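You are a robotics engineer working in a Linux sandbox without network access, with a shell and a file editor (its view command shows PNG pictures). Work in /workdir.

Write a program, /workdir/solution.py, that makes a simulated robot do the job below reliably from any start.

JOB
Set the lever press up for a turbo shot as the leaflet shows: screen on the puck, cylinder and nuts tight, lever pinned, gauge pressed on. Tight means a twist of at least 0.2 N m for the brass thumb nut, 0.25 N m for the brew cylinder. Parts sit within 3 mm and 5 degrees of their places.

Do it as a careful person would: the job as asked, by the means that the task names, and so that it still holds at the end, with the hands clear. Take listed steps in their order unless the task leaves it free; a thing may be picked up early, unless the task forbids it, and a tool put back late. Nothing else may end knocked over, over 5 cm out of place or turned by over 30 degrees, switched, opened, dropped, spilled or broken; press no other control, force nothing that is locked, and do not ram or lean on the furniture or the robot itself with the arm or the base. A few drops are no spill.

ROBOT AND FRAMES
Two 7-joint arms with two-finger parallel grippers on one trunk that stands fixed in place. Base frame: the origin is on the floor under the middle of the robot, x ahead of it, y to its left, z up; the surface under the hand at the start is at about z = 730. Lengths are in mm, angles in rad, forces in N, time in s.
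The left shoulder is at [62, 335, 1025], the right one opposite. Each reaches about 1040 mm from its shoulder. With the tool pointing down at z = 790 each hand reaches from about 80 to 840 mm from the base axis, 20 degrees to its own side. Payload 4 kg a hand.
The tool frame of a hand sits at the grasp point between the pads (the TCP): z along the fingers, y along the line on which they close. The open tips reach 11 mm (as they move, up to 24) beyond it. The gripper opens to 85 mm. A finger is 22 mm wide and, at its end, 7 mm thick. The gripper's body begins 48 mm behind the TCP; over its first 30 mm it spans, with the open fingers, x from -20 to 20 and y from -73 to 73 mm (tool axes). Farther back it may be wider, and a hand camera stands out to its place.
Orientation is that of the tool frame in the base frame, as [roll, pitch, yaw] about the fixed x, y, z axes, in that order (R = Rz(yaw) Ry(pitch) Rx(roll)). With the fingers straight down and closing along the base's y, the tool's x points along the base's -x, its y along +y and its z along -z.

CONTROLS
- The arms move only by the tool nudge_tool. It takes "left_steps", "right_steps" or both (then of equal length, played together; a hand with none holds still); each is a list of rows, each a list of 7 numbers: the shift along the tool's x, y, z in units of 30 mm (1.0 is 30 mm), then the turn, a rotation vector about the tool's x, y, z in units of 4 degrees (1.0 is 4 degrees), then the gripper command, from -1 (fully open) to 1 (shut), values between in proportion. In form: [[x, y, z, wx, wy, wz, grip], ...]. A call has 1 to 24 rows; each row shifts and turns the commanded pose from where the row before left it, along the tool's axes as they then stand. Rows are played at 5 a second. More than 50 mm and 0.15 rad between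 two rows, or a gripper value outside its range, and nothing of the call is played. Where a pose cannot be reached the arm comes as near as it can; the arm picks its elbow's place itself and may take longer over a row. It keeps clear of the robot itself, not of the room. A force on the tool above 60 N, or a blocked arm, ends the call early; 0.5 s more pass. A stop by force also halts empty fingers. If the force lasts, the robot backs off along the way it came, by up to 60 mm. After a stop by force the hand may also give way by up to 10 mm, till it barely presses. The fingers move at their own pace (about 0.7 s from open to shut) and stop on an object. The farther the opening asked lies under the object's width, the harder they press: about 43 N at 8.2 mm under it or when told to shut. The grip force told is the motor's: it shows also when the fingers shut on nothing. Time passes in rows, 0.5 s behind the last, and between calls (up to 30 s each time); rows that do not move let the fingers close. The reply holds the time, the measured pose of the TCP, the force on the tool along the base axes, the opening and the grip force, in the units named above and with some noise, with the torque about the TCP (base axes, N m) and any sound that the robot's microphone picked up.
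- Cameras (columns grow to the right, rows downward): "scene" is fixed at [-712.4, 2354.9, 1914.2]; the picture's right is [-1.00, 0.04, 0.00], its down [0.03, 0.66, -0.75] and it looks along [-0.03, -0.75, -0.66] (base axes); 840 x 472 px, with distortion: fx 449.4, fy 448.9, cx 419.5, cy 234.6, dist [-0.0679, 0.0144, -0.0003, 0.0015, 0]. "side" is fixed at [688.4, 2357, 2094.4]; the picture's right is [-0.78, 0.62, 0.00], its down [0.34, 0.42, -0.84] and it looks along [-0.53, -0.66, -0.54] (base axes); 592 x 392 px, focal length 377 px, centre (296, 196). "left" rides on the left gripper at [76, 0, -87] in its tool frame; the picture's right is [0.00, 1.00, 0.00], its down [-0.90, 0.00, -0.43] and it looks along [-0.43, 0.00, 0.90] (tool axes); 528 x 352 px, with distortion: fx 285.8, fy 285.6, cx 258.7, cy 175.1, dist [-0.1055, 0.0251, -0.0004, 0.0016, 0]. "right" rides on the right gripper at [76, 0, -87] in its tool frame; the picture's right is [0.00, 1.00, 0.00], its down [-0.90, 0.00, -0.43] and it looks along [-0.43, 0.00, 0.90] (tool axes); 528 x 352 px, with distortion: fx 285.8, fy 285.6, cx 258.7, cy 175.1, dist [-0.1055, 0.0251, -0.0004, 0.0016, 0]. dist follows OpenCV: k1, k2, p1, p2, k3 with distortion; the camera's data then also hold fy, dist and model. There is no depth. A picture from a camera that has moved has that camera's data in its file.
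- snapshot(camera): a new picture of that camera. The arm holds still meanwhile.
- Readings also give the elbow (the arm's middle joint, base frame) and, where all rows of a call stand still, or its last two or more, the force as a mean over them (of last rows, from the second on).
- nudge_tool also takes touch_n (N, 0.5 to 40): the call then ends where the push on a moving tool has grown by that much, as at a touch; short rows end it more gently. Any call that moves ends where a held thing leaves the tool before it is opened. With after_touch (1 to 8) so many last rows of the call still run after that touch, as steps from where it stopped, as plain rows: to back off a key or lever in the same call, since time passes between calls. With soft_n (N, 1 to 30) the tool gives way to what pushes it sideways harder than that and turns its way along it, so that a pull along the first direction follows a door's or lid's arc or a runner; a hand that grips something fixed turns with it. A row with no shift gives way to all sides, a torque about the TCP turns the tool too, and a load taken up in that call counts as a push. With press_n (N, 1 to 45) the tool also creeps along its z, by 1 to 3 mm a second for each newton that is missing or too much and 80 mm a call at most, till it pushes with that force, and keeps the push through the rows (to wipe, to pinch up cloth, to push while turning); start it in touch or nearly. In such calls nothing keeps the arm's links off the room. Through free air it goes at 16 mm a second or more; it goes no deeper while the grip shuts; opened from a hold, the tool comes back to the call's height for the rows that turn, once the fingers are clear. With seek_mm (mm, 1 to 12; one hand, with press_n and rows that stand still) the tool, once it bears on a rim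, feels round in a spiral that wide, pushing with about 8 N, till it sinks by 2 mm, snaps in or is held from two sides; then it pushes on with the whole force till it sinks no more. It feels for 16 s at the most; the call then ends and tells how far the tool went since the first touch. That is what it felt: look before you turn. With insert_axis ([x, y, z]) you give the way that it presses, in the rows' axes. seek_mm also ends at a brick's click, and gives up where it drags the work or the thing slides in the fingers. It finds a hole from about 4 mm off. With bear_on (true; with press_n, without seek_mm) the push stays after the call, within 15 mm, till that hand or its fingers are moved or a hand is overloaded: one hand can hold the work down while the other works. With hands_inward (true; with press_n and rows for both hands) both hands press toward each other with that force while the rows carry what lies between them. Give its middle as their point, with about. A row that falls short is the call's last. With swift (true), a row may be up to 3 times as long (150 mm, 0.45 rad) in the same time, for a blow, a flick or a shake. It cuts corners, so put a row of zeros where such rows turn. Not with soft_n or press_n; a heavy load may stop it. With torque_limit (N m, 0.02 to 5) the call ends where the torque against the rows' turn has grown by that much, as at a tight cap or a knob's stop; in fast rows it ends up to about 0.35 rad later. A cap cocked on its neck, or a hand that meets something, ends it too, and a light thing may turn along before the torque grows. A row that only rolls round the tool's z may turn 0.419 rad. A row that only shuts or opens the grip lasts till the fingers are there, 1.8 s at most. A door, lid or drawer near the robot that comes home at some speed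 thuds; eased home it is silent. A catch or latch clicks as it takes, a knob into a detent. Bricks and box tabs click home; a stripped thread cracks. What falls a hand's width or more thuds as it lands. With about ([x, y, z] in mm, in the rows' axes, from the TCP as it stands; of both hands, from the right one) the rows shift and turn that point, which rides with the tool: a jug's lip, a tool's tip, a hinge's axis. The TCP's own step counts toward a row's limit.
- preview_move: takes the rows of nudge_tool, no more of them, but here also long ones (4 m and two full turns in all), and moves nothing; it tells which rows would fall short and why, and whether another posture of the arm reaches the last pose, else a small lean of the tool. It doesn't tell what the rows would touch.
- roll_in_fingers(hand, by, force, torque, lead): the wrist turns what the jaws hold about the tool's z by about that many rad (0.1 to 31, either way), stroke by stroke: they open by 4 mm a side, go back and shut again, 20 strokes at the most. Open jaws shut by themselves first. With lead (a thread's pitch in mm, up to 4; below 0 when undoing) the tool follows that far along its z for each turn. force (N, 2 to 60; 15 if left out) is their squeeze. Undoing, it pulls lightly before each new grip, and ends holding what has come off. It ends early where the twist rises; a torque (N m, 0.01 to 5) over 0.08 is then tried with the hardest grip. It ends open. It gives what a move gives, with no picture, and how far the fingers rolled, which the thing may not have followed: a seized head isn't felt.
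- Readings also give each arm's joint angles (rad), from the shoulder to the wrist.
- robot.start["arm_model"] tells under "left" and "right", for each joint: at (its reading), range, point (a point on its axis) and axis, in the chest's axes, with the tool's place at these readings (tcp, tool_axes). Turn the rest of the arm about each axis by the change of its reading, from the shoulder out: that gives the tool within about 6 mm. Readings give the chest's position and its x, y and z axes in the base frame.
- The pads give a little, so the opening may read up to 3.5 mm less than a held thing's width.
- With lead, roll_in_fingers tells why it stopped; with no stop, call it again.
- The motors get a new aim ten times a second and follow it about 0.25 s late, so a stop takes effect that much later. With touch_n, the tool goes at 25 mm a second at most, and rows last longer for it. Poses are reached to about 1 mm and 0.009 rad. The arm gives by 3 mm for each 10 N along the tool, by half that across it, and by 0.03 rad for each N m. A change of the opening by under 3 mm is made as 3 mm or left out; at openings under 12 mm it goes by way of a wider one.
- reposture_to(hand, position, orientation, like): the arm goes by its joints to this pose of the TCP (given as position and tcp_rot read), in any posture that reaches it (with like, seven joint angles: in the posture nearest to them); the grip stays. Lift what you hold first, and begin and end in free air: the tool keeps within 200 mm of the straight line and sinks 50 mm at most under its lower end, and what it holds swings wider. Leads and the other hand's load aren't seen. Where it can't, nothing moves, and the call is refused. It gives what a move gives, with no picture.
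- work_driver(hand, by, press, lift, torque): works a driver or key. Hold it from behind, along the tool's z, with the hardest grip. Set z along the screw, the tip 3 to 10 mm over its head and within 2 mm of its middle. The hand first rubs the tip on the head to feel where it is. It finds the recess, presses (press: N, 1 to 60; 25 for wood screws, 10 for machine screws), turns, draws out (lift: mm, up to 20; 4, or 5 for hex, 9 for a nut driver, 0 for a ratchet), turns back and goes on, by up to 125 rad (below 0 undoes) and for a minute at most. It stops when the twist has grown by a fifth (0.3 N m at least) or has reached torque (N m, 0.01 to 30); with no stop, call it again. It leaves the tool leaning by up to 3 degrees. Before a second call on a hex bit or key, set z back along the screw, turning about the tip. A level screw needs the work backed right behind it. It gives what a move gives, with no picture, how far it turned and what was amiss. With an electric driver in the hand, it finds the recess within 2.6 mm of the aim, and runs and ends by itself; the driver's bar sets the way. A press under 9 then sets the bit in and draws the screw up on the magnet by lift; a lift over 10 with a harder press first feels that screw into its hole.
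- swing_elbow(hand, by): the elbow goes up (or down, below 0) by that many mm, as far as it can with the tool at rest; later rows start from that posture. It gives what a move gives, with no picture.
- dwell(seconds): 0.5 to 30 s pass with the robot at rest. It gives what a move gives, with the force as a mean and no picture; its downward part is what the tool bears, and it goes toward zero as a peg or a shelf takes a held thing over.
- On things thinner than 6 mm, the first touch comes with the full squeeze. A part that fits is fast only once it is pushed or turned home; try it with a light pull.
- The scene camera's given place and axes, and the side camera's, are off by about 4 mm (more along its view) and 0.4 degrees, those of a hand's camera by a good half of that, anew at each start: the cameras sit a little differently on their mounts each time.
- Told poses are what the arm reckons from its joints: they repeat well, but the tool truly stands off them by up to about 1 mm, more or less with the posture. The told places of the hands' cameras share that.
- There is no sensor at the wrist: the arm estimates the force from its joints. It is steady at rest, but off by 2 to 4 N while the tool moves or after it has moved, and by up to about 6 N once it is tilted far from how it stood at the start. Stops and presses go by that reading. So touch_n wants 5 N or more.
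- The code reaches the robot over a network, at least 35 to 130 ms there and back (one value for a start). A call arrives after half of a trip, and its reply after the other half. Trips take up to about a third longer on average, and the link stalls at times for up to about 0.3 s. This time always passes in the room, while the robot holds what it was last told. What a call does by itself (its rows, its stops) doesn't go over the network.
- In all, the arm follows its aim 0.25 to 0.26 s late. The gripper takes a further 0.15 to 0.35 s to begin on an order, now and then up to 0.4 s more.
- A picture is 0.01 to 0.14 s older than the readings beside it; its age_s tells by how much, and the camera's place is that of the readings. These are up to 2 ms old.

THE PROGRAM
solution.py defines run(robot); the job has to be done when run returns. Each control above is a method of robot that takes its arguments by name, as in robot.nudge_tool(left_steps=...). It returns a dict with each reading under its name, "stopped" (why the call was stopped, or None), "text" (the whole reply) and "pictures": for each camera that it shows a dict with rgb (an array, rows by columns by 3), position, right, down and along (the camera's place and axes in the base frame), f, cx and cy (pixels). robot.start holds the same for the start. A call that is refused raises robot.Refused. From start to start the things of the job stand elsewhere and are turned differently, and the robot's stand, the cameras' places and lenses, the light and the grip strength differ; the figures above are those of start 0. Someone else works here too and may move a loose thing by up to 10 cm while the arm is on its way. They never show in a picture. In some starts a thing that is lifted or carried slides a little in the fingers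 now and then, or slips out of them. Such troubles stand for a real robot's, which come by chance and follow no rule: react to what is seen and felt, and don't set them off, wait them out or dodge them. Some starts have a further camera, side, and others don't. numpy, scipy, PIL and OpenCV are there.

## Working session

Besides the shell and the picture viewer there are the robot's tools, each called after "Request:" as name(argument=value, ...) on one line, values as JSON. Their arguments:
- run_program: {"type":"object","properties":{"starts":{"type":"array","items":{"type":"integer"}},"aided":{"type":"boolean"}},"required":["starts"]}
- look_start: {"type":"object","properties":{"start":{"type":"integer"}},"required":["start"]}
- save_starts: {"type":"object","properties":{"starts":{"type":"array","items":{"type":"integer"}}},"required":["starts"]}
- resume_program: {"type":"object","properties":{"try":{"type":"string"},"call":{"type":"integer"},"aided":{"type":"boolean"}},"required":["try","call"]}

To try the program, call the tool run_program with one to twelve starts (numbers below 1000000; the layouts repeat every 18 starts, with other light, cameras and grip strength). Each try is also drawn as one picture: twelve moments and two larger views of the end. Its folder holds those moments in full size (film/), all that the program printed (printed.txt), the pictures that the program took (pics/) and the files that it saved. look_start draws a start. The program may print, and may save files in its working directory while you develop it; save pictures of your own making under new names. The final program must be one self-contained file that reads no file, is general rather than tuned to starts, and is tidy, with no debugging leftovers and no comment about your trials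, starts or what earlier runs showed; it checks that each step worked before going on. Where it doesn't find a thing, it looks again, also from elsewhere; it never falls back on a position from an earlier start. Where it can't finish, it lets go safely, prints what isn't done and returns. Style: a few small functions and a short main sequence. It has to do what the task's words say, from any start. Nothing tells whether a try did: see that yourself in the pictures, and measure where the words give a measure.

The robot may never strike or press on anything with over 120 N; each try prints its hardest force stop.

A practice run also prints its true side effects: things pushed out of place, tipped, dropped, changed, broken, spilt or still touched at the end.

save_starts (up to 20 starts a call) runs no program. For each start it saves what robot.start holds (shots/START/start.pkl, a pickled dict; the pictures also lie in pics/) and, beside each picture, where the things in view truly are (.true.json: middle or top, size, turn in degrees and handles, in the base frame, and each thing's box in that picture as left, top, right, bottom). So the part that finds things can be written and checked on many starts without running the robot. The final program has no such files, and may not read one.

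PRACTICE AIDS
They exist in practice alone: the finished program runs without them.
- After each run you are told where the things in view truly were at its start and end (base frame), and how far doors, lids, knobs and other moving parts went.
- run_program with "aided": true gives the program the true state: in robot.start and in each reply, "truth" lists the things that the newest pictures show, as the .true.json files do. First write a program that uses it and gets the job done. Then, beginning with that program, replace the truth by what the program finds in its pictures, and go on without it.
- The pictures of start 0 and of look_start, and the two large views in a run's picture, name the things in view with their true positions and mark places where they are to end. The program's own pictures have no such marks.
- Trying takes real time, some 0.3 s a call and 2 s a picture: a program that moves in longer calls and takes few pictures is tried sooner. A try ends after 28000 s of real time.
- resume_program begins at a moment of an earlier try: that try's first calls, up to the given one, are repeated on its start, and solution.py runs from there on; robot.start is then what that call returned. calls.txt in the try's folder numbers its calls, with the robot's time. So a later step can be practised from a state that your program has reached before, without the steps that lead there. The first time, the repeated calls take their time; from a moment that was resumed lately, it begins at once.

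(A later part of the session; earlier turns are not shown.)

View /workdir/v/a.png

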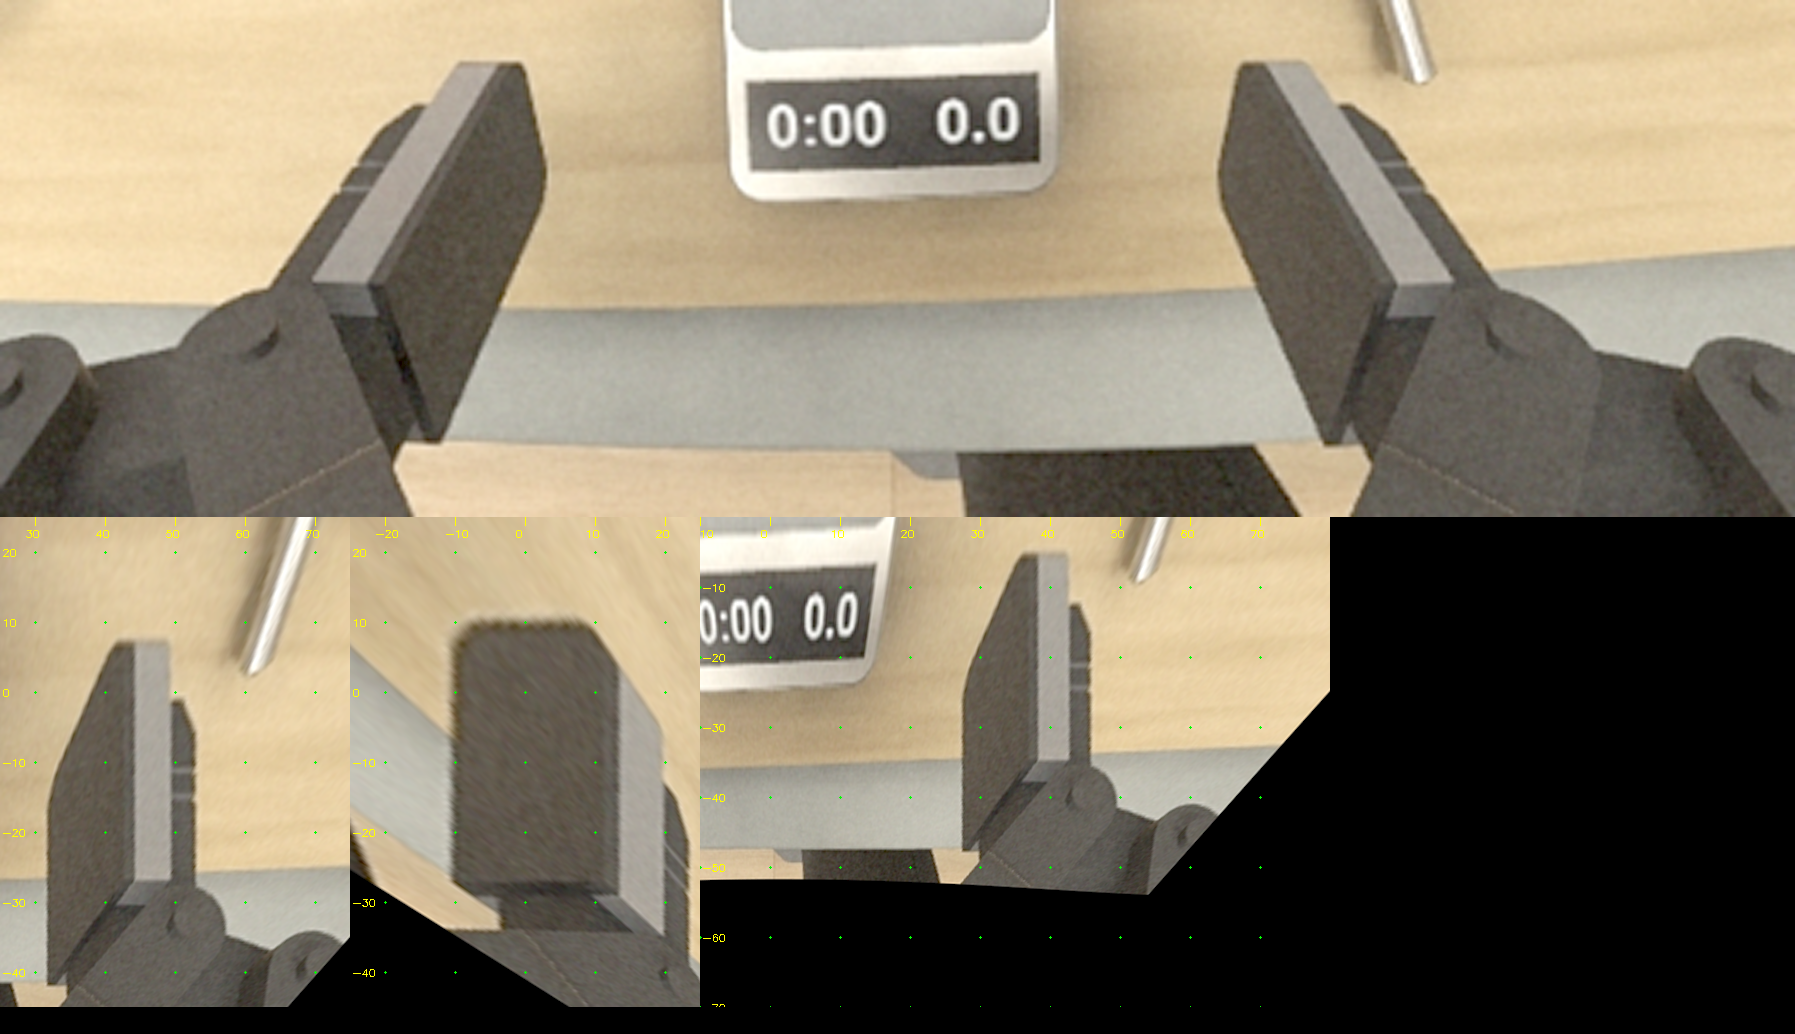

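```bash
cd /workdir; ls; echo; cat src/a_base.py; cat src/b_solid.py
```

```text
dev
pics
runs
shots
solution.py
src
start0
v

import itertools

import cv2
import numpy as np
from scipy.spatial.transform import Rotation


# ---------------------------------------------------------------- poses (4 x 4, mm)

def at(x=0.0, y=0.0, z=0.0):
    pose = np.eye(4)
    pose[:3, 3] = x, y, z
    return pose


def spun(rotvec):
    pose = np.eye(4)
    pose[:3, :3] = cv2.Rodrigues(np.asarray(rotvec, float))[0]
    return pose


def rx(deg):
    return spun([np.radians(deg), 0, 0])


def ry(deg):
    return spun([0, np.radians(deg), 0])


def rz(deg):
    return spun([0, 0, np.radians(deg)])


def inv(pose):
    return np.linalg.inv(pose)


def apply(pose, points):
    return points @ pose[:3, :3].T + pose[:3, 3]


def unit(v):
    return v / np.maximum(np.linalg.norm(v, axis=-1, keepdims=True), 1e-9)


def rotvec(pose):
    return Rotation.from_matrix(pose[:3, :3]).as_rotvec()


def gap(a, b):
    """Distance (mm) and angle (degrees) between two poses."""
    return np.linalg.norm(a[:3, 3] - b[:3, 3]), np.degrees(np.linalg.norm(rotvec(inv(a) @ b)))


def between(a, b, share, extra_turns=0):
    """The pose part way from a to b, with whole turns about the vertical added."""
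    pose = rz(360 * extra_turns * share) @ a @ spun(rotvec(inv(a) @ b) * share)
    pose[:3, 3] = a[:3, 3] + share * (b[:3, 3] - a[:3, 3])
    return pose


def raised(pose, mm):
    return at(z=mm) @ pose


def heading(pose):
    return np.degrees(np.arctan2(pose[1, 0], pose[0, 0]))


def tilt(pose):
    return np.degrees(np.arccos(np.clip(pose[2, 2], -1, 1)))


# ---------------------------------------------------------------- solids

class Solid:
    """An upright prism over a rounded rectangle or a circle, perhaps bored or tapered."""

    def __init__(self, paint, half, corner, lo, hi, frame=None, bore=0.0, taper=0.0, edges="lsh"):
        self.paint, self.corner, self.lo, self.hi = paint, corner, lo, hi
        self.core = np.array(half, float) - corner
        self.frame = np.eye(4) if frame is None else frame
        self.local = inv(self.frame)
        self.bore, self.taper, self.edges = bore, taper, edges
        self.rim, self.outward = self.perimeter()

    def perimeter(self, spacing=2.5):
        points, normals = [], []
        arc = int(np.ceil(max(self.corner * np.pi / 2 / spacing, 3) - 0.3)) if self.corner else 0
        for quarter in range(4):
            turn = rz(90 * quarter)[:2, :2]
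            a, b = self.core if quarter % 2 == 0 else self.core[::-1]
            side = int(np.ceil(2 * b / spacing - 0.3))
            for share in (np.arange(side) + 0.5) / max(side, 1):
                points.append(turn @ [a + self.corner, b * (2 * share - 1)])
                normals.append(turn[:, 0])
            for angle in (np.arange(arc) + 0.5) / max(arc, 1) * np.pi / 2:
                normals.append(turn @ [np.cos(angle), np.sin(angle)])
                points.append(turn @ [a, b] + self.corner * normals[-1])
        return np.array(points), np.array(normals)

    def ring(self, z):
        flat = self.rim + self.outward * self.taper * (z - self.lo)
        return np.c_[flat, np.full(len(flat), z)]

    def distance(self, points):
        p = apply(self.local, points)
        u, v = np.abs(p[..., 0]) - self.core[0], np.abs(p[..., 1]) - self.core[1]
        across = np.hypot(np.maximum(u, 0), np.maximum(v, 0)) + np.minimum(np.maximum(u, v), 0)
        across -= self.corner + self.taper * (np.clip(p[..., 2], self.lo, self.hi) - self.lo)
        if self.bore:
            across = np.maximum(across, self.bore - np.hypot(p[..., 0], p[..., 1]))
        along = np.maximum(self.lo - p[..., 2], p[..., 2] - self.hi)
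        outside = np.hypot(np.maximum(across, 0), np.maximum(along, 0))
        return outside + np.minimum(np.maximum(across, along), 0)

    def outline(self, eye):
        """Points and directions of the low rim (l), sides (s), high rim (h) and bore, seen from eye."""
        eye = apply(self.local, eye)
        around = np.c_[-self.outward[:, 1], self.outward[:, 0], np.zeros(len(self.rim))]
        points, tangents = [np.zeros((0, 3))], [np.zeros((0, 3))]
        for mark, z in (("l", self.lo), ("h", self.hi)):
            if mark in self.edges:
                points.append(self.ring(z))
                tangents.append(around)
            if self.bore and mark.upper() in self.edges:
                some = slice(None, None, 1 if self.bore > 10 else 2)
                points.append(np.c_[self.outward * self.bore, np.full(len(around), z)][some])
                tangents.append(around[some])
        if "s" in self.edges:
            count = int(np.ceil((self.hi - self.lo) / 2.5 - 0.3)) or 1
            z = self.lo + (self.hi - self.lo) * (np.arange(count) + 0.5) / count
            radius = self.corner + self.taper * (z - self.lo)
            radius_at_eye = self.corner + self.taper * (eye[2] - self.lo)
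            for signs, turn in itertools.product(((1, 1), (1, -1), (-1, 1), (-1, -1)), (1, -1)):
                to_eye = eye[:2] - self.core * signs
                cosine = radius_at_eye / max(np.linalg.norm(to_eye), 1e-6)
                angle = np.arctan2(to_eye[1], to_eye[0]) + turn * np.arccos(np.clip(cosine, -1, 1))
                normal = np.array([np.cos(angle), np.sin(angle)])
                if abs(cosine) < 0.95 and (normal * signs >= 0).all():
                    points.append(np.c_[self.core * signs + radius[:, None] * normal, z])
                    tangents.append(np.tile([*(normal * self.taper), 1], (count, 1)))
        return apply(self.frame, np.vstack(points)), np.vstack(tangents) @ self.frame[:3, :3].T

    def skin(self, spacing):
        """Evenly spread points of the surface, with their normals."""
        step = max(1, round(spacing / 2.5))
        rings = max(1, round((self.hi - self.lo) / spacing))
        walls = [self.lo + (self.hi - self.lo) * (i + 0.5) / rings for i in range(rings)]
        sideways = np.c_[self.outward, np.zeros(len(self.rim))]
        points = [self.ring(z)[i % step::step] for i, z in enumerate(walls)]
        normals = [sideways[i % step::step] for i in range(rings)]
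        for z, up in ((self.lo, -1), (self.hi, 1)):
            half = self.core + self.corner + self.taper * (z - self.lo)
            counts = np.maximum(np.round(2 * half / spacing), 1).astype(int)
            axes = [h * ((np.arange(n) + 0.5) / n * 2 - 1) for h, n in zip(half, counts)]
            grid = np.array([(x, y, z) for x in axes[0] for y in axes[1]])
            grid = grid[self.distance(apply(self.frame, grid)) < 1e-6]
            points.append(grid)
            normals.append(np.tile([0, 0, up], (len(grid), 1)))
        return apply(self.frame, np.vstack(points)), np.vstack(normals) @ self.frame[:3, :3].T


def disc(paint, radius, lo, hi, frame=None, **more):
    return Solid(paint, (radius, radius), radius, lo, hi, frame, **more)


def block(paint, xs, ys, zs, corner=0.0, **more):
    half = (xs[1] - xs[0]) / 2, (ys[1] - ys[0]) / 2
    return Solid(paint, half, corner, *zs, at(sum(xs) / 2, sum(ys) / 2), **more)


def distance(solids, points):
    return np.min([solid.distance(points) for solid in solids], axis=0)


SIGHT_STEPS = np.geomspace(0.8, 170, 34)


def hidden(solids, points, eye):
    """Which points have one of the solids between them and the eye."""
    way = eye - points
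    steps = np.minimum(SIGHT_STEPS, 0.8 * np.linalg.norm(way, axis=1, keepdims=True))
    probes = points[:, None] + unit(way)[:, None] * steps[..., None]
    return (distance(solids, probes) < -0.08).any(axis=1)
```

```bash
cd /workdir; cat dev/arm0.py; cat dev/lib0.py; cat dev/geo.py; cat dev/models0.py; cat solution.py
```

```text
import sys; sys.path.insert(0,'/workdir/src')
from a_base import *
from lib0 import Rec, readlog
DOWN=ry(180)
def signed(a,b,axis): return np.arctan2(np.cross(a,b)@axis,a@b)
class Arm:
    def __init__(s,robot,side):
        s.robot,s.side=robot,side; s.grip=-1; s.read=robot.start
        m=robot.start['arm_model'][side]; pts=np.array(m['point'])
        s.shoulder=pts[0]*[1,1,0]+[0,0,pts[1,2]]+robot.start['chest position']
        s.L=[np.linalg.norm(pts[3]-pts[1]),np.linalg.norm(pts[5]-pts[3]),np.linalg.norm(m['tcp']-pts[5])]
        s.sign=1 if side=='left' else -1
    def __getitem__(s,k): return np.array(s.read[s.side+'_'+k])
    @property
    def pose(s):
        T=at(*s['position']); T[:3,:3]=Rotation.from_euler('xyz',s['tcp_rot']).as_matrix(); return T
    def posture(s,T):
        a,b,c=s.L; w=T[:3,3]-c*T[:3,2]-s.shoulder; d=np.linalg.norm(w); dd=np.clip(d,abs(a-b)+1,a+b-1)
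        az=np.arctan2(w[1],w[0]); n=np.array([-np.sin(az),np.cos(az),0])
        q2=np.arccos(w[2]/d)-np.arccos((a*a+dd*dd-b*b)/(2*a*dd)); q4=np.pi-np.arccos((a*a+b*b-dd*dd)/(2*a*b))
        f=np.array([np.cos(az)*np.sin(q2+q4),np.sin(az)*np.sin(q2+q4),np.cos(q2+q4)])
        h=unit(np.cross(f,T[:3,2]))
        return d,np.array([-s.sign*az,q2,0,q4,s.sign*signed(n,h,f),np.arccos(f@T[:3,2]),s.sign*signed(-h,T[:3,1],T[:3,2])])
    def line(s,A,B,speed=40,turn=0.14,k=0):
        d,a=gap(A,B); n=max(1,int(np.ceil(max(d/speed,np.radians(abs(360*k)-a if k else a)/turn))))
        if k: n=int(n*1.1)+1
        return [between(A,B,(i+1)/n,k) for i in range(n)]
    def route(s,B,**kw):
        A=s.pose; q0=s['joint angles'][6]; q1=s.posture(B)[1][6]
        best=None
        for k in (0,1,-1):
            q=np.unwrap([q0]+[s.posture(between(A,B,t,k))[1][6] for t in np.linspace(0,1,30)])
            if abs(q[-1]-q1)<1: return s.line(A,B,k=k,**kw)
        raise Exception('no route')
    def follow(s,poses,**opt):
        while poses:
            P=s.pose; rows=[]
            for T in poses[:24]:
                D=inv(P)@T; rows.append([float(v) for v in (*D[:3,3]/30,*np.degrees(rotvec(D))/4,s.grip)]); P=T
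            s.read=s.robot.nudge_tool(**{s.side+'_steps':rows},**opt); poses=poses[24:]
            if s.read['stopped']: break
        return s.read['stopped']
    def go(s,B,speed=40,turn=0.13,**opt): return s.follow(s.route(B,speed=speed,turn=turn),**opt)
    def repost(s,T):
        s.read=s.robot.reposture_to(hand=s.side,position=T[:3,3].tolist(),orientation=Rotation.from_matrix(T[:3,:3]).as_euler('xyz').tolist(),like=s.posture(T)[1].tolist())
    def snap(s): return s.robot.snapshot(camera=s.side)['pictures'][s.side]
    def err(s,T): return np.r_[s.pose[:3,3]-T[:3,3],np.degrees(rotvec(s.pose@inv(T)))]
    def setgrip(s,w):
        s.grip=float(np.clip(1-2*w/85,-1,1)); s.follow([s.pose])
CAM=at(76,0,-87); CAM[:3,:3]=np.array([[0,1,0],[-.902,0,-.4317],[-.4317,0,.902]]).T
def lookat(tgt,az,el,dist,roll=0):
    # camera looks along azimuth az, el degrees downward; roll 0: camera on the near side (picture upside down)
    C=at(*tgt)@rz(az)@ry(90+el)@rz(90+roll)@at(z=-dist)
    return C@inv(CAM)
import numpy as np, cv2, pickle, os, sys
from scipy.spatial.transform import Rotation as Rot
def rpy(r): return Rot.from_euler('xyz',r).as_matrix()
DOWN=np.array([[-1.,0,0],[0,1,0],[0,0,-1]])
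def Rz(d): return Rot.from_euler('z',d,degrees=True).as_matrix()
def Ry(d): return Rot.from_euler('y',d,degrees=True).as_matrix()
def Rx(d): return Rot.from_euler('x',d,degrees=True).as_matrix()
class B:
    def __init__(s,robot):
        s.r=robot; s.last=robot.start; s.g={'left':-1,'right':-1}; s.n=0
    def pose(s,h): return np.array(s.last[h+'_position'],float), rpy(s.last[h+'_tcp_rot'])
    def rows(s,h,p,R,step=40,ang=0.14):
        p0,R0=s.pose(h)
        rv=Rot.from_matrix(R0.T@R).as_rotvec()
        n=max(1,int(np.ceil(max(np.linalg.norm(p-p0)/step,np.linalg.norm(rv)/ang))))
        out=[];Rc=R0
        for i in range(n):
            out.append([*(Rc.T@(p-p0)/n/30),*(rv/n/np.radians(4)),s.g[h]])
            Rc=Rc@Rot.from_rotvec(rv/n).as_matrix()
        return [[float(v) for v in r] for r in out]
    def go(s,h,p,R,step=40,**k):
        rows=s.rows(h,np.array(p,float),R,step)
        for i in range(0,len(rows),24):
            s.last=s.r.nudge_tool(**{h+'_steps':rows[i:i+24]},**k)
            if s.last['stopped']: print('stopped',s.last['stopped']);break
        return s.last
    def snap(s,h,name):
        s.shot=s.r.snapshot(camera=h)
        pic=s.shot['pictures'][h]
        return pic
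    def lookR(s,target,dirv,dist,up):
        # camera looks along dirv at target, with image-down along -up
        a=np.array(dirv,float);a/=np.linalg.norm(a)
        d=-np.array(up,float);d-=a*(d@a);d/=np.linalg.norm(d)
        r=np.cross(d,a)
        C=np.array([[0,1,0],[-.902,0,-.4317],[-.4317,0,.902]]).T
        R=np.array([r,d,a]).T@C.T
        u,_,vt=np.linalg.svd(R);R=u@vt
        return np.array(target)-a*dist-R@np.array([76,0,-87.]),R
class Rec:
    """records every call of the robot to log.pkl"""
    def __init__(s,robot):
        s._r=robot; s.start=robot.start; s.Refused=robot.Refused; s.f=open('log.pkl','wb'); pickle.dump(('start',{},robot.start),s.f)
    def __getattr__(s,n):
        def f(**k):
            r=getattr(s._r,n)(**k); pickle.dump((n,k,r),s.f); s.f.flush(); return r
        return f
def readlog(d):
    f=open(d+'/log.pkl','rb');L=[]
    while True:
        try: L.append(pickle.load(f))
        except EOFError: return L
np.set_printoptions(precision=2,suppress=True,linewidth=200)
import sys,pickle; sys.path.insert(0,"/workdir/dev")
from arm0 import *
exec(open('/workdir/src/b_solid.py').read())
from scipy.optimize import least_squares
def P(r,h):
    T=at(*r[h+'_position']); T[:3,:3]=Rotation.from_euler('xyz',r[h+'_tcp_rot']).as_matrix(); return T
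def D6(d):
    T=spun(np.radians(d[3:6])); T[:3,3]=d[:3]; return T
u,_,vt=np.linalg.svd(CAM[:3,:3]);CAM[:3,:3]=u@vt
class V:
    def __init__(s,pic,tool=None,h=None,name=''):
        s.pic=pic;s.rgb=pic['rgb'];s.h=h;s.name=name
        if tool is None:
            C=at(*pic['position']);C[:3,:3]=np.array([pic['right'],pic['down'],pic['along']]).T
            u,_,vt=np.linalg.svd(C[:3,:3]);C[:3,:3]=u@vt; tool=C@inv(CAM)
        s.tool=tool; s.mount=CAM.copy()
        f=cv2.GaussianBlur(s.rgb.astype(np.float32),(0,0),0.6)
        s.f=f@np.array([[.58,.58,.58],[1.0,-1.0,0],[.55,.55,-1.1]],np.float32).T
    @property
    def cam(s): return s.tool@s.mount
    def proj(s,Pw,cam=None):
        Q=apply(inv(s.cam if cam is None else cam),Pw); x=Q[...,0]/Q[...,2];y=Q[...,1]/Q[...,2]
        k1,k2,p1,p2,k3=s.pic['dist'];r=x*x+y*y;g=1+r*(k1+r*(k2+r*k3))
        return np.stack([s.pic['f']*(x*g+2*p1*x*y+p2*(r+2*x*x))+s.pic['cx'],s.pic['fy']*(y*g+p1*(r+2*y*y)+2*p2*x*y)+s.pic['cy']],-1)
    def ray(s,uv):
        K=np.array([[s.pic['f'],0,s.pic['cx']],[0,s.pic['fy'],s.pic['cy']],[0,0,1]])
        n=cv2.undistortPointsIter(np.array(uv,float).reshape(-1,1,2),K,np.array(s.pic['dist']),None,None,(3,50,1e-9)).reshape(-1,2)
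        return unit(np.c_[n,np.ones(len(n))]@s.cam[:3,:3].T)
    def onplane(s,uv,T):
        d=s.ray(uv);c=s.cam[:3,3];t=((T[:3,3]-c)@T[:3,2])/(d@T[:3,2]); return apply(inv(T),c+d*t[:,None])
def rect(v,T,xs,ys,sc=5):
    x=np.arange(xs[0],xs[1],1/sc);y=np.arange(ys[1],ys[0],-1/sc)
    X,Y=np.meshgrid(x,y);uv=v.proj(apply(T,np.stack([X,Y,0*X],-1))).astype(np.float32)
    im=cv2.remap(v.rgb[:,:,::-1].copy(),uv[...,0],uv[...,1],cv2.INTER_CUBIC)
    for gx in range(int(np.ceil(xs[0]/10))*10,xs[1],10):
        u=int((gx-xs[0])*sc);cv2.line(im,(u,0),(u,8),(0,255,255),1);cv2.putText(im,str(gx),(u-10,20),0,.35,(0,255,255),1)
        for gy in range(int(np.ceil(ys[0]/10))*10,ys[1],10): cv2.circle(im,(u,int((ys[1]-gy)*sc)),1,(0,255,0),-1)
    for gy in range(int(np.ceil(ys[0]/10))*10,ys[1],10):
        u=int((ys[1]-gy)*sc);cv2.putText(im,str(gy),(2,u+4),0,.35,(0,255,255),1)
    return im
def views(run,told=False):
    out={};L=readlog(run)
    for i,(n,k,r) in enumerate(L):
        if n!='snapshot': last=r
        else:
            h=k['camera'];v=V(r['pictures'][h],P(last,h),h,str(i));v.read=last;v.truth=r.get('truth');out[i]=v
    return out
def tile(ims,cols):
    h=max(i.shape[0] for i in ims);w=max(i.shape[1] for i in ims)
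    W=np.zeros((h*((len(ims)+cols-1)//cols),w*cols,3),np.uint8)
    for i,im in enumerate(ims): W[i//cols*h:i//cols*h+im.shape[0],i%cols*w:i%cols*w+im.shape[1]]=im
    return W
from bundle import *
AY=rx(-90)   # local z -> +y
AX=ry(90)    # local z -> +x
def base(d):
    top=d('btop',20);y=d('by',-10);s=[block('black',(-120,120),(y-70,y+70),(d('blo',5),top),corner=d('bc',12))]
    for x in (-100,100): s+=[disc('steel',d('rod',4),top,d('rodtop',162),at(x),edges='sh')]
    s+=[block('black',(-20,20),(d('ribf',-67)-2,d('ribf',-67)),(top,top+2),edges=''),block('black',(-20,20),(d('ribb',39),d('ribb',39)+2),(top,top+2),edges='')]
    return s
def bridge(d):
    t=d('bt',10);w=d('bw',11.3);px=d('px',-54);hz=d('hz',105.5);pw=d('pw',7);ph=d('ph',8)
    s=[disc('red',d('ro',42.5),0,t,bore=d('ri',31),edges='lshH')]
    for k in (-1,1): s+=[block('red',sorted((k*35,k*94.)),(-w,w),(0,t),edges='lh'),disc('red',d('eo',11.5),0,t,at(100*k),bore=d('ei',4.5),edges='lshH')]
    s+=[block('red',(px-ph,px+ph),(-pw,pw),(t,d('pt',100)),edges='s'),disc('red',d('hr',7.5),-pw,pw,at(px,0,hz)@AY,bore=d('hi',3.6),edges='lshLH')]
    for k in (-1,1): s+=[block('red',sorted((k*d('l0',7),k*d('l1',13))),(d('l2',-42),d('l3',-35)),(t,d('l4',20)),edges='sh')]
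    return s
def scale(d):
    return [block('steel',(-29,29),(-50,50),(d('s0',0),d('st',14)),corner=d('sc',7)),block('grey',(-d('sw',27),d('sw',27)),(d('sp0',-22),d('sp1',48)),(d('st',14),15),corner=5,edges='h'),
      block('black',(-d('dw',25),d('dw',25)),(d('d0',-43),d('d1',-27)),(d('st',14),d('st',14)+.2),edges='h')]
def pillar(d): return [disc('walnut',d('pr',10.5),0,110,bore=d('pb',4.5),edges='lshH')]
def nut(d): return [disc('brass',d('nr',13.5),0,d('nh',14),bore=d('nb',4),edges='lshH')]
def pin(d): return [disc('brass',d('pinr',8),-21,d('pinh',-7),AY),disc('steel',d('pins',3),d('pinh',-7),21,AY,edges='sh')]
def basket(d): return [disc('steel',d('kr',27),0,22,edges='ls'),disc('steel',d('kR',29.5),22,d('kt',23.5),bore=d('ki',25.5),edges='lshH')]
def screen(d): return [disc('steel',d('scr',24.5),0,2)]
def gauge(d): return [disc('brass',d('gb',8.75),0,d('gz',9),edges='ls'),disc('steel',d('gr',19.5),d('gz',9),d('gt',22))]
def cylinder(d): return [disc('steel',d('cf',34.5),0,d('cz',11)),disc('black',d('cr',28.7),d('cz',11),56,bore=d('ci',23),edges='lshH')]
def porta(d):
    z=d('hz2',32);r=d('hr2',10.5)
    return [disc('steel',d('f0',30),0,d('fz0',18),bore=27,edges='ls'),disc('steel',d('f1',34),d('fz0',18),d('fz1',21),bore=27),disc('steel',d('f2',31.5),d('fz1',21),44,bore=d('fi',27.5),edges='shH'),
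      block('steel',(-d('nw',5.5),d('nw',5.5)),(d('h0',-54),-31),(z-d('nh2',5),z+d('nh2',5)),edges='lh'),disc('black',r,d('h1',-108),d('h0',-54),at(z=z)@AY),disc('orange',r,d('h2',-141),d('h1',-108)-2,at(z=z)@AY)]
def lever(d):
    a,b,h=d('li',7.7),d('lo',11),d('lh',7.5);s=[]
    for k in (-1,1):
        s+=[block('steel',(6,d('lx0',86)),sorted((k*a,k*b)),(-h,h),edges='lh'),disc('steel',d('ler',7.5),*sorted((k*a,k*b)),AY,bore=d('leb',3.6),edges='lshLH')]
    return s+[block('steel',(d('lx0',86),d('lx1',102)),(-b,b),(-h,h)),disc('walnut',d('lr',11),d('lx1',102),d('lx2',201),AX)]
def piston(d): return [disc('cream',d('hdr',22),0,d('hdz',14)),disc('steel',d('rdr',7),d('hdz',14),d('c0',52),edges='s'),disc('steel',d('cor',15),d('c0',52),d('c1',60)),disc('steel',d('str',5),d('c1',60),86,edges='sh')]
def glass(d):
    r0,r1,r2,z1=d('g0',22),d('g1',27),d('g2',24),d('gz1',20)
    return [disc('glass',r0,0,z1,taper=(r1-r0)/z1,edges='ls'),disc('glass',r1,z1,62,taper=(r2-r1)/(62-z1),edges='sh')]
import sys,os
sys.path.insert(0,'/workdir/dev')
from arm0 import *
def run(robot):
    robot=Rec(robot)
    L,R=Arm(robot,'left'),Arm(robot,'right')
    for a in (L,R):
        a.repost(at(400,a.sign*350,1050)@rz(180)@DOWN)
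    def view(tgt,az,el,d):
        T=lookat(tgt,az,el,d); h=T.copy();h[2,3]=max(h[2,3],970)
        p=L.pose;p[2,3]=max(p[2,3],970)
        L.go(p);L.go(h);L.go(T);L.go(T);L.snap()
    for az in (180,90,-90,40): view((450,-52,800),az,70,290)
    view((450,48,890),180,50,175);view((450,48,890),-90,50,175)
    view((450,-52,760),180,40,200)
    view((454,228,770),180,85,235);view((454,228,770),-90,70,230);view((454,260,800),20,40,220);view((452,285,850),30,35,170)
    view((341,320,775),180,80,175);view((341,320,775),-90,35,185)
    view((347,130,750),180,88,170);view((347,130,750),-90,45,170)
    view((541,326,850),-120,55,170)
    p=L.pose;p[2,3]=1100;L.go(p)
    L.repost(lookat((430,-100,1080),-90,20,175,180))
    for name,x,y,z,yaw,w,off in [('basket',302,-344,776,160,75,12),('screen',344,-418,769,170,62,16),('gauge',498,-399,772.5,180,55,20),('cyl',441,-325,798,90,80,30),
          ('porta',365,-230,782,182,45,10),('lever',566,-263,772,92,45,13),('nut',335,-139,767,90,42,20),('pin',349,44.6,767,199,35,19),('piston',480,-552,764,87,45,16)]:
        a=R;G=at(x,y,z)@rz(yaw)@DOWN
        a.setgrip(w);a.go(raised(G,200));a.go(raised(G,30));a.go(G,speed=10);a.setgrip(0);print(name,a['opening'],a['grip_force'],a['force'])
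        a.go(raised(G,30),speed=10);a.go(raised(G,250))
        sh={'porta':70,'lever':70}.get(name,0)
        for t in (20,60):
            if name in('porta','lever','pin','piston'):
                sgn=-1
                T=at(430,-100-(25 if t==60 else 0),1080)@rx(20 if t==20 else 75)@rz(180 if name!='lever' else 0)@DOWN@at(sgn*sh,0,-off)
                if t==20: T=at(430,-100,1080)@rx(-20)@rz(180 if name!='lever' else 0)@DOWN@at(sgn*sh,0,-off)
            else: T=at(430,-100,1080)@rx(-20 if t==20 else 25)@rz(90)@DOWN@at(0,0,-off)
            if name=='lever': T=at(430,-100,1080)@rx(-20 if t==20 else 60)@rz(180)@DOWN@at(-70,0,-off)
            a.go(T);a.go(T);L.snap()
        print(' f',a['force'])
        a.snap()
        a.go(raised(G,250));a.go(raised(G,30));a.go(raised(G,.5),speed=10);a.setgrip(w);a.go(raised(G,200))
```

```bash
cd /workdir; cat dev/bundle.py; cat dev/truth_table.py dev/mont.py; ls start0 start0/pics shots/0 shots/0/pics; ls v | tail -50
```

```text
from geo import *
def gripper(w):
    tip=np.interp(w,[0,15,30,45,58,72,85],[23.9,24.2,23.5,21.7,19.2,15.4,10.6]);o=[]
    for s in (1,-1):
        ys=lambda a,b:tuple(sorted((s*a,s*b)))
        o+=[block('k',(-13,13),ys(w/2-1.5,w/2+9),(tip-38,tip+2)),block('k',(-11,11),ys(w/2,w/2+15),(tip-40,tip-3)),block('k',(-21,21),ys(w/2-8,w/2+33),(tip-62,tip-33)),block('k',(-21,21),ys(0,75),(-90,-46))]
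    return o
class Dims(dict):
    def __call__(s,n,v):
        return s.setdefault(n,float(v))
def outline(sol,T,v):
    eye=apply(inv(T),v.cam[:3,3]);o=[x.outline(eye) for x in sol]
    return np.vstack([a for a,b in o]),np.vstack([b for a,b in o])
def match(sol,T,v,reach,others=(),thr=4):
    p,t=outline(sol,T,v);eye=apply(inv(T),v.cam[:3,3])
    W=apply(T,p);uv=v.proj(W);Q=apply(inv(v.cam),W)
    ok=(Q[:,2]>20)&(np.abs(Q[:,:2]/Q[:,2:]).max(1)<1.2)&(uv>reach+2).all(1)&(uv<[526-reach,350-reach]).all(1)
    idx=np.nonzero(ok)[0]
    if not len(idx): return idx,np.zeros((0,2)),np.zeros((0,2)),np.zeros(0),uv[idx]
    h=hidden([x for x in sol if x.paint!='glass'] or [disc('k',.1,0,.1)],p[idx],eye)
    w=v.read[v.h+'_opening'] if hasattr(v,'read') else 85
    h|=hidden(gripper(w),apply(inv(v.tool),W[idx]),v.mount[:3,3])
    for so,To in others: h|=hidden(so,apply(inv(To),W[idx]),apply(inv(To),v.cam[:3,3]))
    idx=idx[~h];uv=uv[idx]
    if not len(idx): return idx,np.zeros((0,2)),np.zeros((0,2)),np.zeros(0),uv
    d=unit(v.proj(apply(T,p[idx]+.2*t[idx]))-uv);n=np.c_[-d[:,1],d[:,0]]
    s=np.arange(-reach-1,reach+1.01,.5)
    prof=0
    for k in (-1,0,1):
        m=(uv[:,None]+n[:,None]*s[None,:,None]+k*d[:,None]).astype(np.float32)
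        prof=prof+cv2.remap(v.f,m[...,0],m[...,1],cv2.INTER_LINEAR)/3
    g=np.linalg.norm(prof[:,2:]-prof[:,:-2],axis=2);s=s[1:-1]
    pk=(g[:,1:-1]>=g[:,2:])&(g[:,1:-1]>g[:,:-2])
    sc=pk*np.minimum(g[:,1:-1],25)*np.exp(-.5*(s[1:-1]/(.6*reach))**2)
    j=sc.argmax(1)+1;r=np.arange(len(j));a,b,c=g[r,j-1],g[r,j],g[r,j+1]
    off=s[j]+.25*(a-c)/np.minimum(a-2*b+c,-1e-6)
    w=np.clip((b-thr)/12,0,1)*(sc.max(1)>0)
    off=np.where(w>0,off,0)
    return idx,uv+n*off[:,None],n,w,uv
def bundle(items,dims,mounts,free_dims=True,free_mount=True,reaches=(6,4,3,2,2),verbose=True,slop=0):
    # items: dict(model,T,views,sig(6),held(optional fn view->pose))
    for it in items: it['model'](dims); it.setdefault('T0',it['T'].copy())
    names=list(dims) if free_dims else []; d0=dict(dims)
    hs=list(mounts) if free_mount else []
    allv=list({id(v):v for it in items for v in it['views']}.values())
    for v in allv:
        if not hasattr(v,'tool0'): v.tool0=v.tool.copy(); v.e=np.zeros(3)
    def state(x):
        D=Dims(dims);D.update({n:dims[n]+x[i] for i,n in enumerate(names)});k=len(names)
        M={h:mounts[h].copy() for h in mounts}
        for h in hs: M[h]=mounts[h]+x[k:k+6];k+=6
        Ts=[]
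        for it in items: Ts.append(it['T']@D6(x[k:k+6]));k+=6
        E=[v.e+(x[k+3*i:k+3*i+3] if slop else 0) for i,v in enumerate(allv)]
        for v,e in zip(allv,E): v.mount=CAM@D6(M[v.h]); v.tool=at(*e)@v.tool0
        return D,M,Ts,E
    N=len(names)+6*len(hs)+6*len(items)+(3*len(allv) if slop else 0)
    W=lambda it,T,v:it['held'](v)@T if 'held' in it else T
    for reach in reaches:
        D,M,Ts,E=state(np.zeros(N));ms=[[match(it['model'](D),W(it,T,v),v,reach,it['occ'](v) if 'occ' in it else ()) for v in it['views']] for it,T in zip(items,Ts)]
        cache={}
        def res(x):
            D,M,Ts,E=state(x);r=[]
            for i,(it,T,mm) in enumerate(zip(items,Ts,ms)):
                key=(i,tuple(D[n] for n in it.setdefault('names',list((lambda q:(it['model'](q),q)[1])(Dims())))))
                if key not in cache: cache[key]=it['model'](D)
                sol=cache[key]
                for v,(idx,q,n,w,_) in zip(it['views'],mm):
                    Tw=W(it,T,v);k2=key+(id(v),)
                    if k2 not in cache: cache[k2]=outline(sol,W(it,items[i]['T'],v),v)[0]
                    p=cache[k2]
                    r.append(((v.proj(apply(Tw,p[np.minimum(idx,len(p)-1)]))-q)*n).sum(1))
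            pr=[(D[n]-d0[n])/2 for n in names]
            for h in hs: pr+=list(M[h]/[2,2,2,.3,.3,.3])
            for it,T in zip(items,Ts):
                e=inv(it['T0'])@T;pr+=list(np.r_[e[:3,3],np.degrees(rotvec(e))]/it['sig'])
            if slop: pr+=list(np.ravel(E)/slop)
            return np.concatenate(r+[pr]),len(pr)
        r0,npr=res(np.zeros(N));J=np.array([(res(np.eye(N)[i]*1e-4)[0]-r0)/1e-4 for i in range(N)]).T
        J[np.abs(J)>100]=0
        w0=np.concatenate([m[3] for mm in ms for m in mm]);x=np.zeros(N)
        for _ in range(6):
            r=r0+J@x;w=np.r_[w0/(1+(r[:-npr]/(.2*reach))**2)/2,np.ones(npr)]
            H=J.T@(J*w[:,None]);x=-np.linalg.solve(H,J.T@(w*r0))
        D,M,Ts,E=state(x);dims.update(D);mounts.update(M)
        for it,T in zip(items,Ts): it['T']=T
        for v,e in zip(allv,E): v.e=e
    sd=np.sqrt(np.diag(np.linalg.inv(H)))
    if verbose:
        print('med',np.median(np.abs(r[:-npr][w0>.5])).round(3),' '.join('%s=%.2f(%.1f)'%(n,dims[n],s) for n,s in zip(names,sd)))
        print(mounts)
        for it in items: print(it['model'].__name__,it['T'][:3,3],round(heading(it['T']),2),round(tilt(it['T']),2))
        if slop: print('slop',np.array(E).std(0))
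def draw(v,things,size=420,reach=2):
    ms=[match(sol,T,v,reach) for sol,T in things]
    uv=np.vstack([m[4] for m in ms])
    if not len(uv): return np.zeros((size,size,3),np.uint8)
    lo,hi=uv.min(0)-8,uv.max(0)+8;sc=size/(hi-lo).max();c=(lo+hi)/2
    A=np.array([[sc,0,size/2-sc*c[0]],[0,sc,size/2-sc*c[1]]])
    im=cv2.warpAffine(v.rgb[:,:,::-1].copy(),A,(size,size),flags=cv2.INTER_CUBIC)
    for m in ms:
        for p,w in zip(m[4],m[3]): cv2.circle(im,tuple(int(a*16) for a in A@[*p,1]),14,(0,255,0) if w>.3 else (255,0,255),-1,cv2.LINE_AA,4)
    cv2.putText(im,v.name,(3,14),0,.5,(0,255,255),1)
    return im
import json,glob,pickle,os,collections
A=collections.defaultdict(list)
for s in range(18):
    T={}
    for f in glob.glob(f'shots/{s}/pics/*.true.json'):
        for x in json.load(open(f))['things']:
            T[(x['name'],tuple(x['centre']))]=x
    for (n,c),x in T.items():
        A[n].append('%d:(%d,%d,%d|y%d t%d)'%(s,*c,x['yaw'],x['tilt']))
for n,v in A.items(): print(n,' '.join(v))
import sys,cv2,numpy as np
# mont.py out cols scale [rot] files
a=sys.argv[1:]
out,cols,sc=a[0],int(a[1]),float(a[2]);fs=a[3:]
rot=False
if fs[0]=='rot':rot=True;fs=fs[1:]
ims=[]
for f in fs:
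    im=cv2.imread(f)
    if rot: im=im[::-1,::-1].copy()
    im=cv2.resize(im,None,fx=sc,fy=sc,interpolation=cv2.INTER_CUBIC if sc>=1 else cv2.INTER_AREA)
    cv2.putText(im,f.split('/')[-1][:-4],(3,14),0,0.5,(0,255,255),1)
    ims.append(im)
h=max(i.shape[0] for i in ims);w=max(i.shape[1] for i in ims)
W=np.zeros((h*((len(ims)+cols-1)//cols),w*cols,3),np.uint8)
for i,im in enumerate(ims): W[i//cols*h:i//cols*h+im.shape[0],i%cols*w:i%cols*w+im.shape[1]]=im
cv2.imwrite(out,W)
shots/0:
pics
start.pkl

shots/0/pics:
000_left.json
000_left.png
000_left.true.json
000_right.json
000_right.png
000_right.true.json
000_scene.json
000_scene.png
000_scene.true.json
000_side.json
000_side.png
000_side.true.json

start0:
pics

start0/pics:
000_left.json
000_left.png
000_right.json
000_right.png
000_scene.json
000_scene.png
000_side.json
000_side.png
a.png
a1.png
a2.png
b.png
c.png
```

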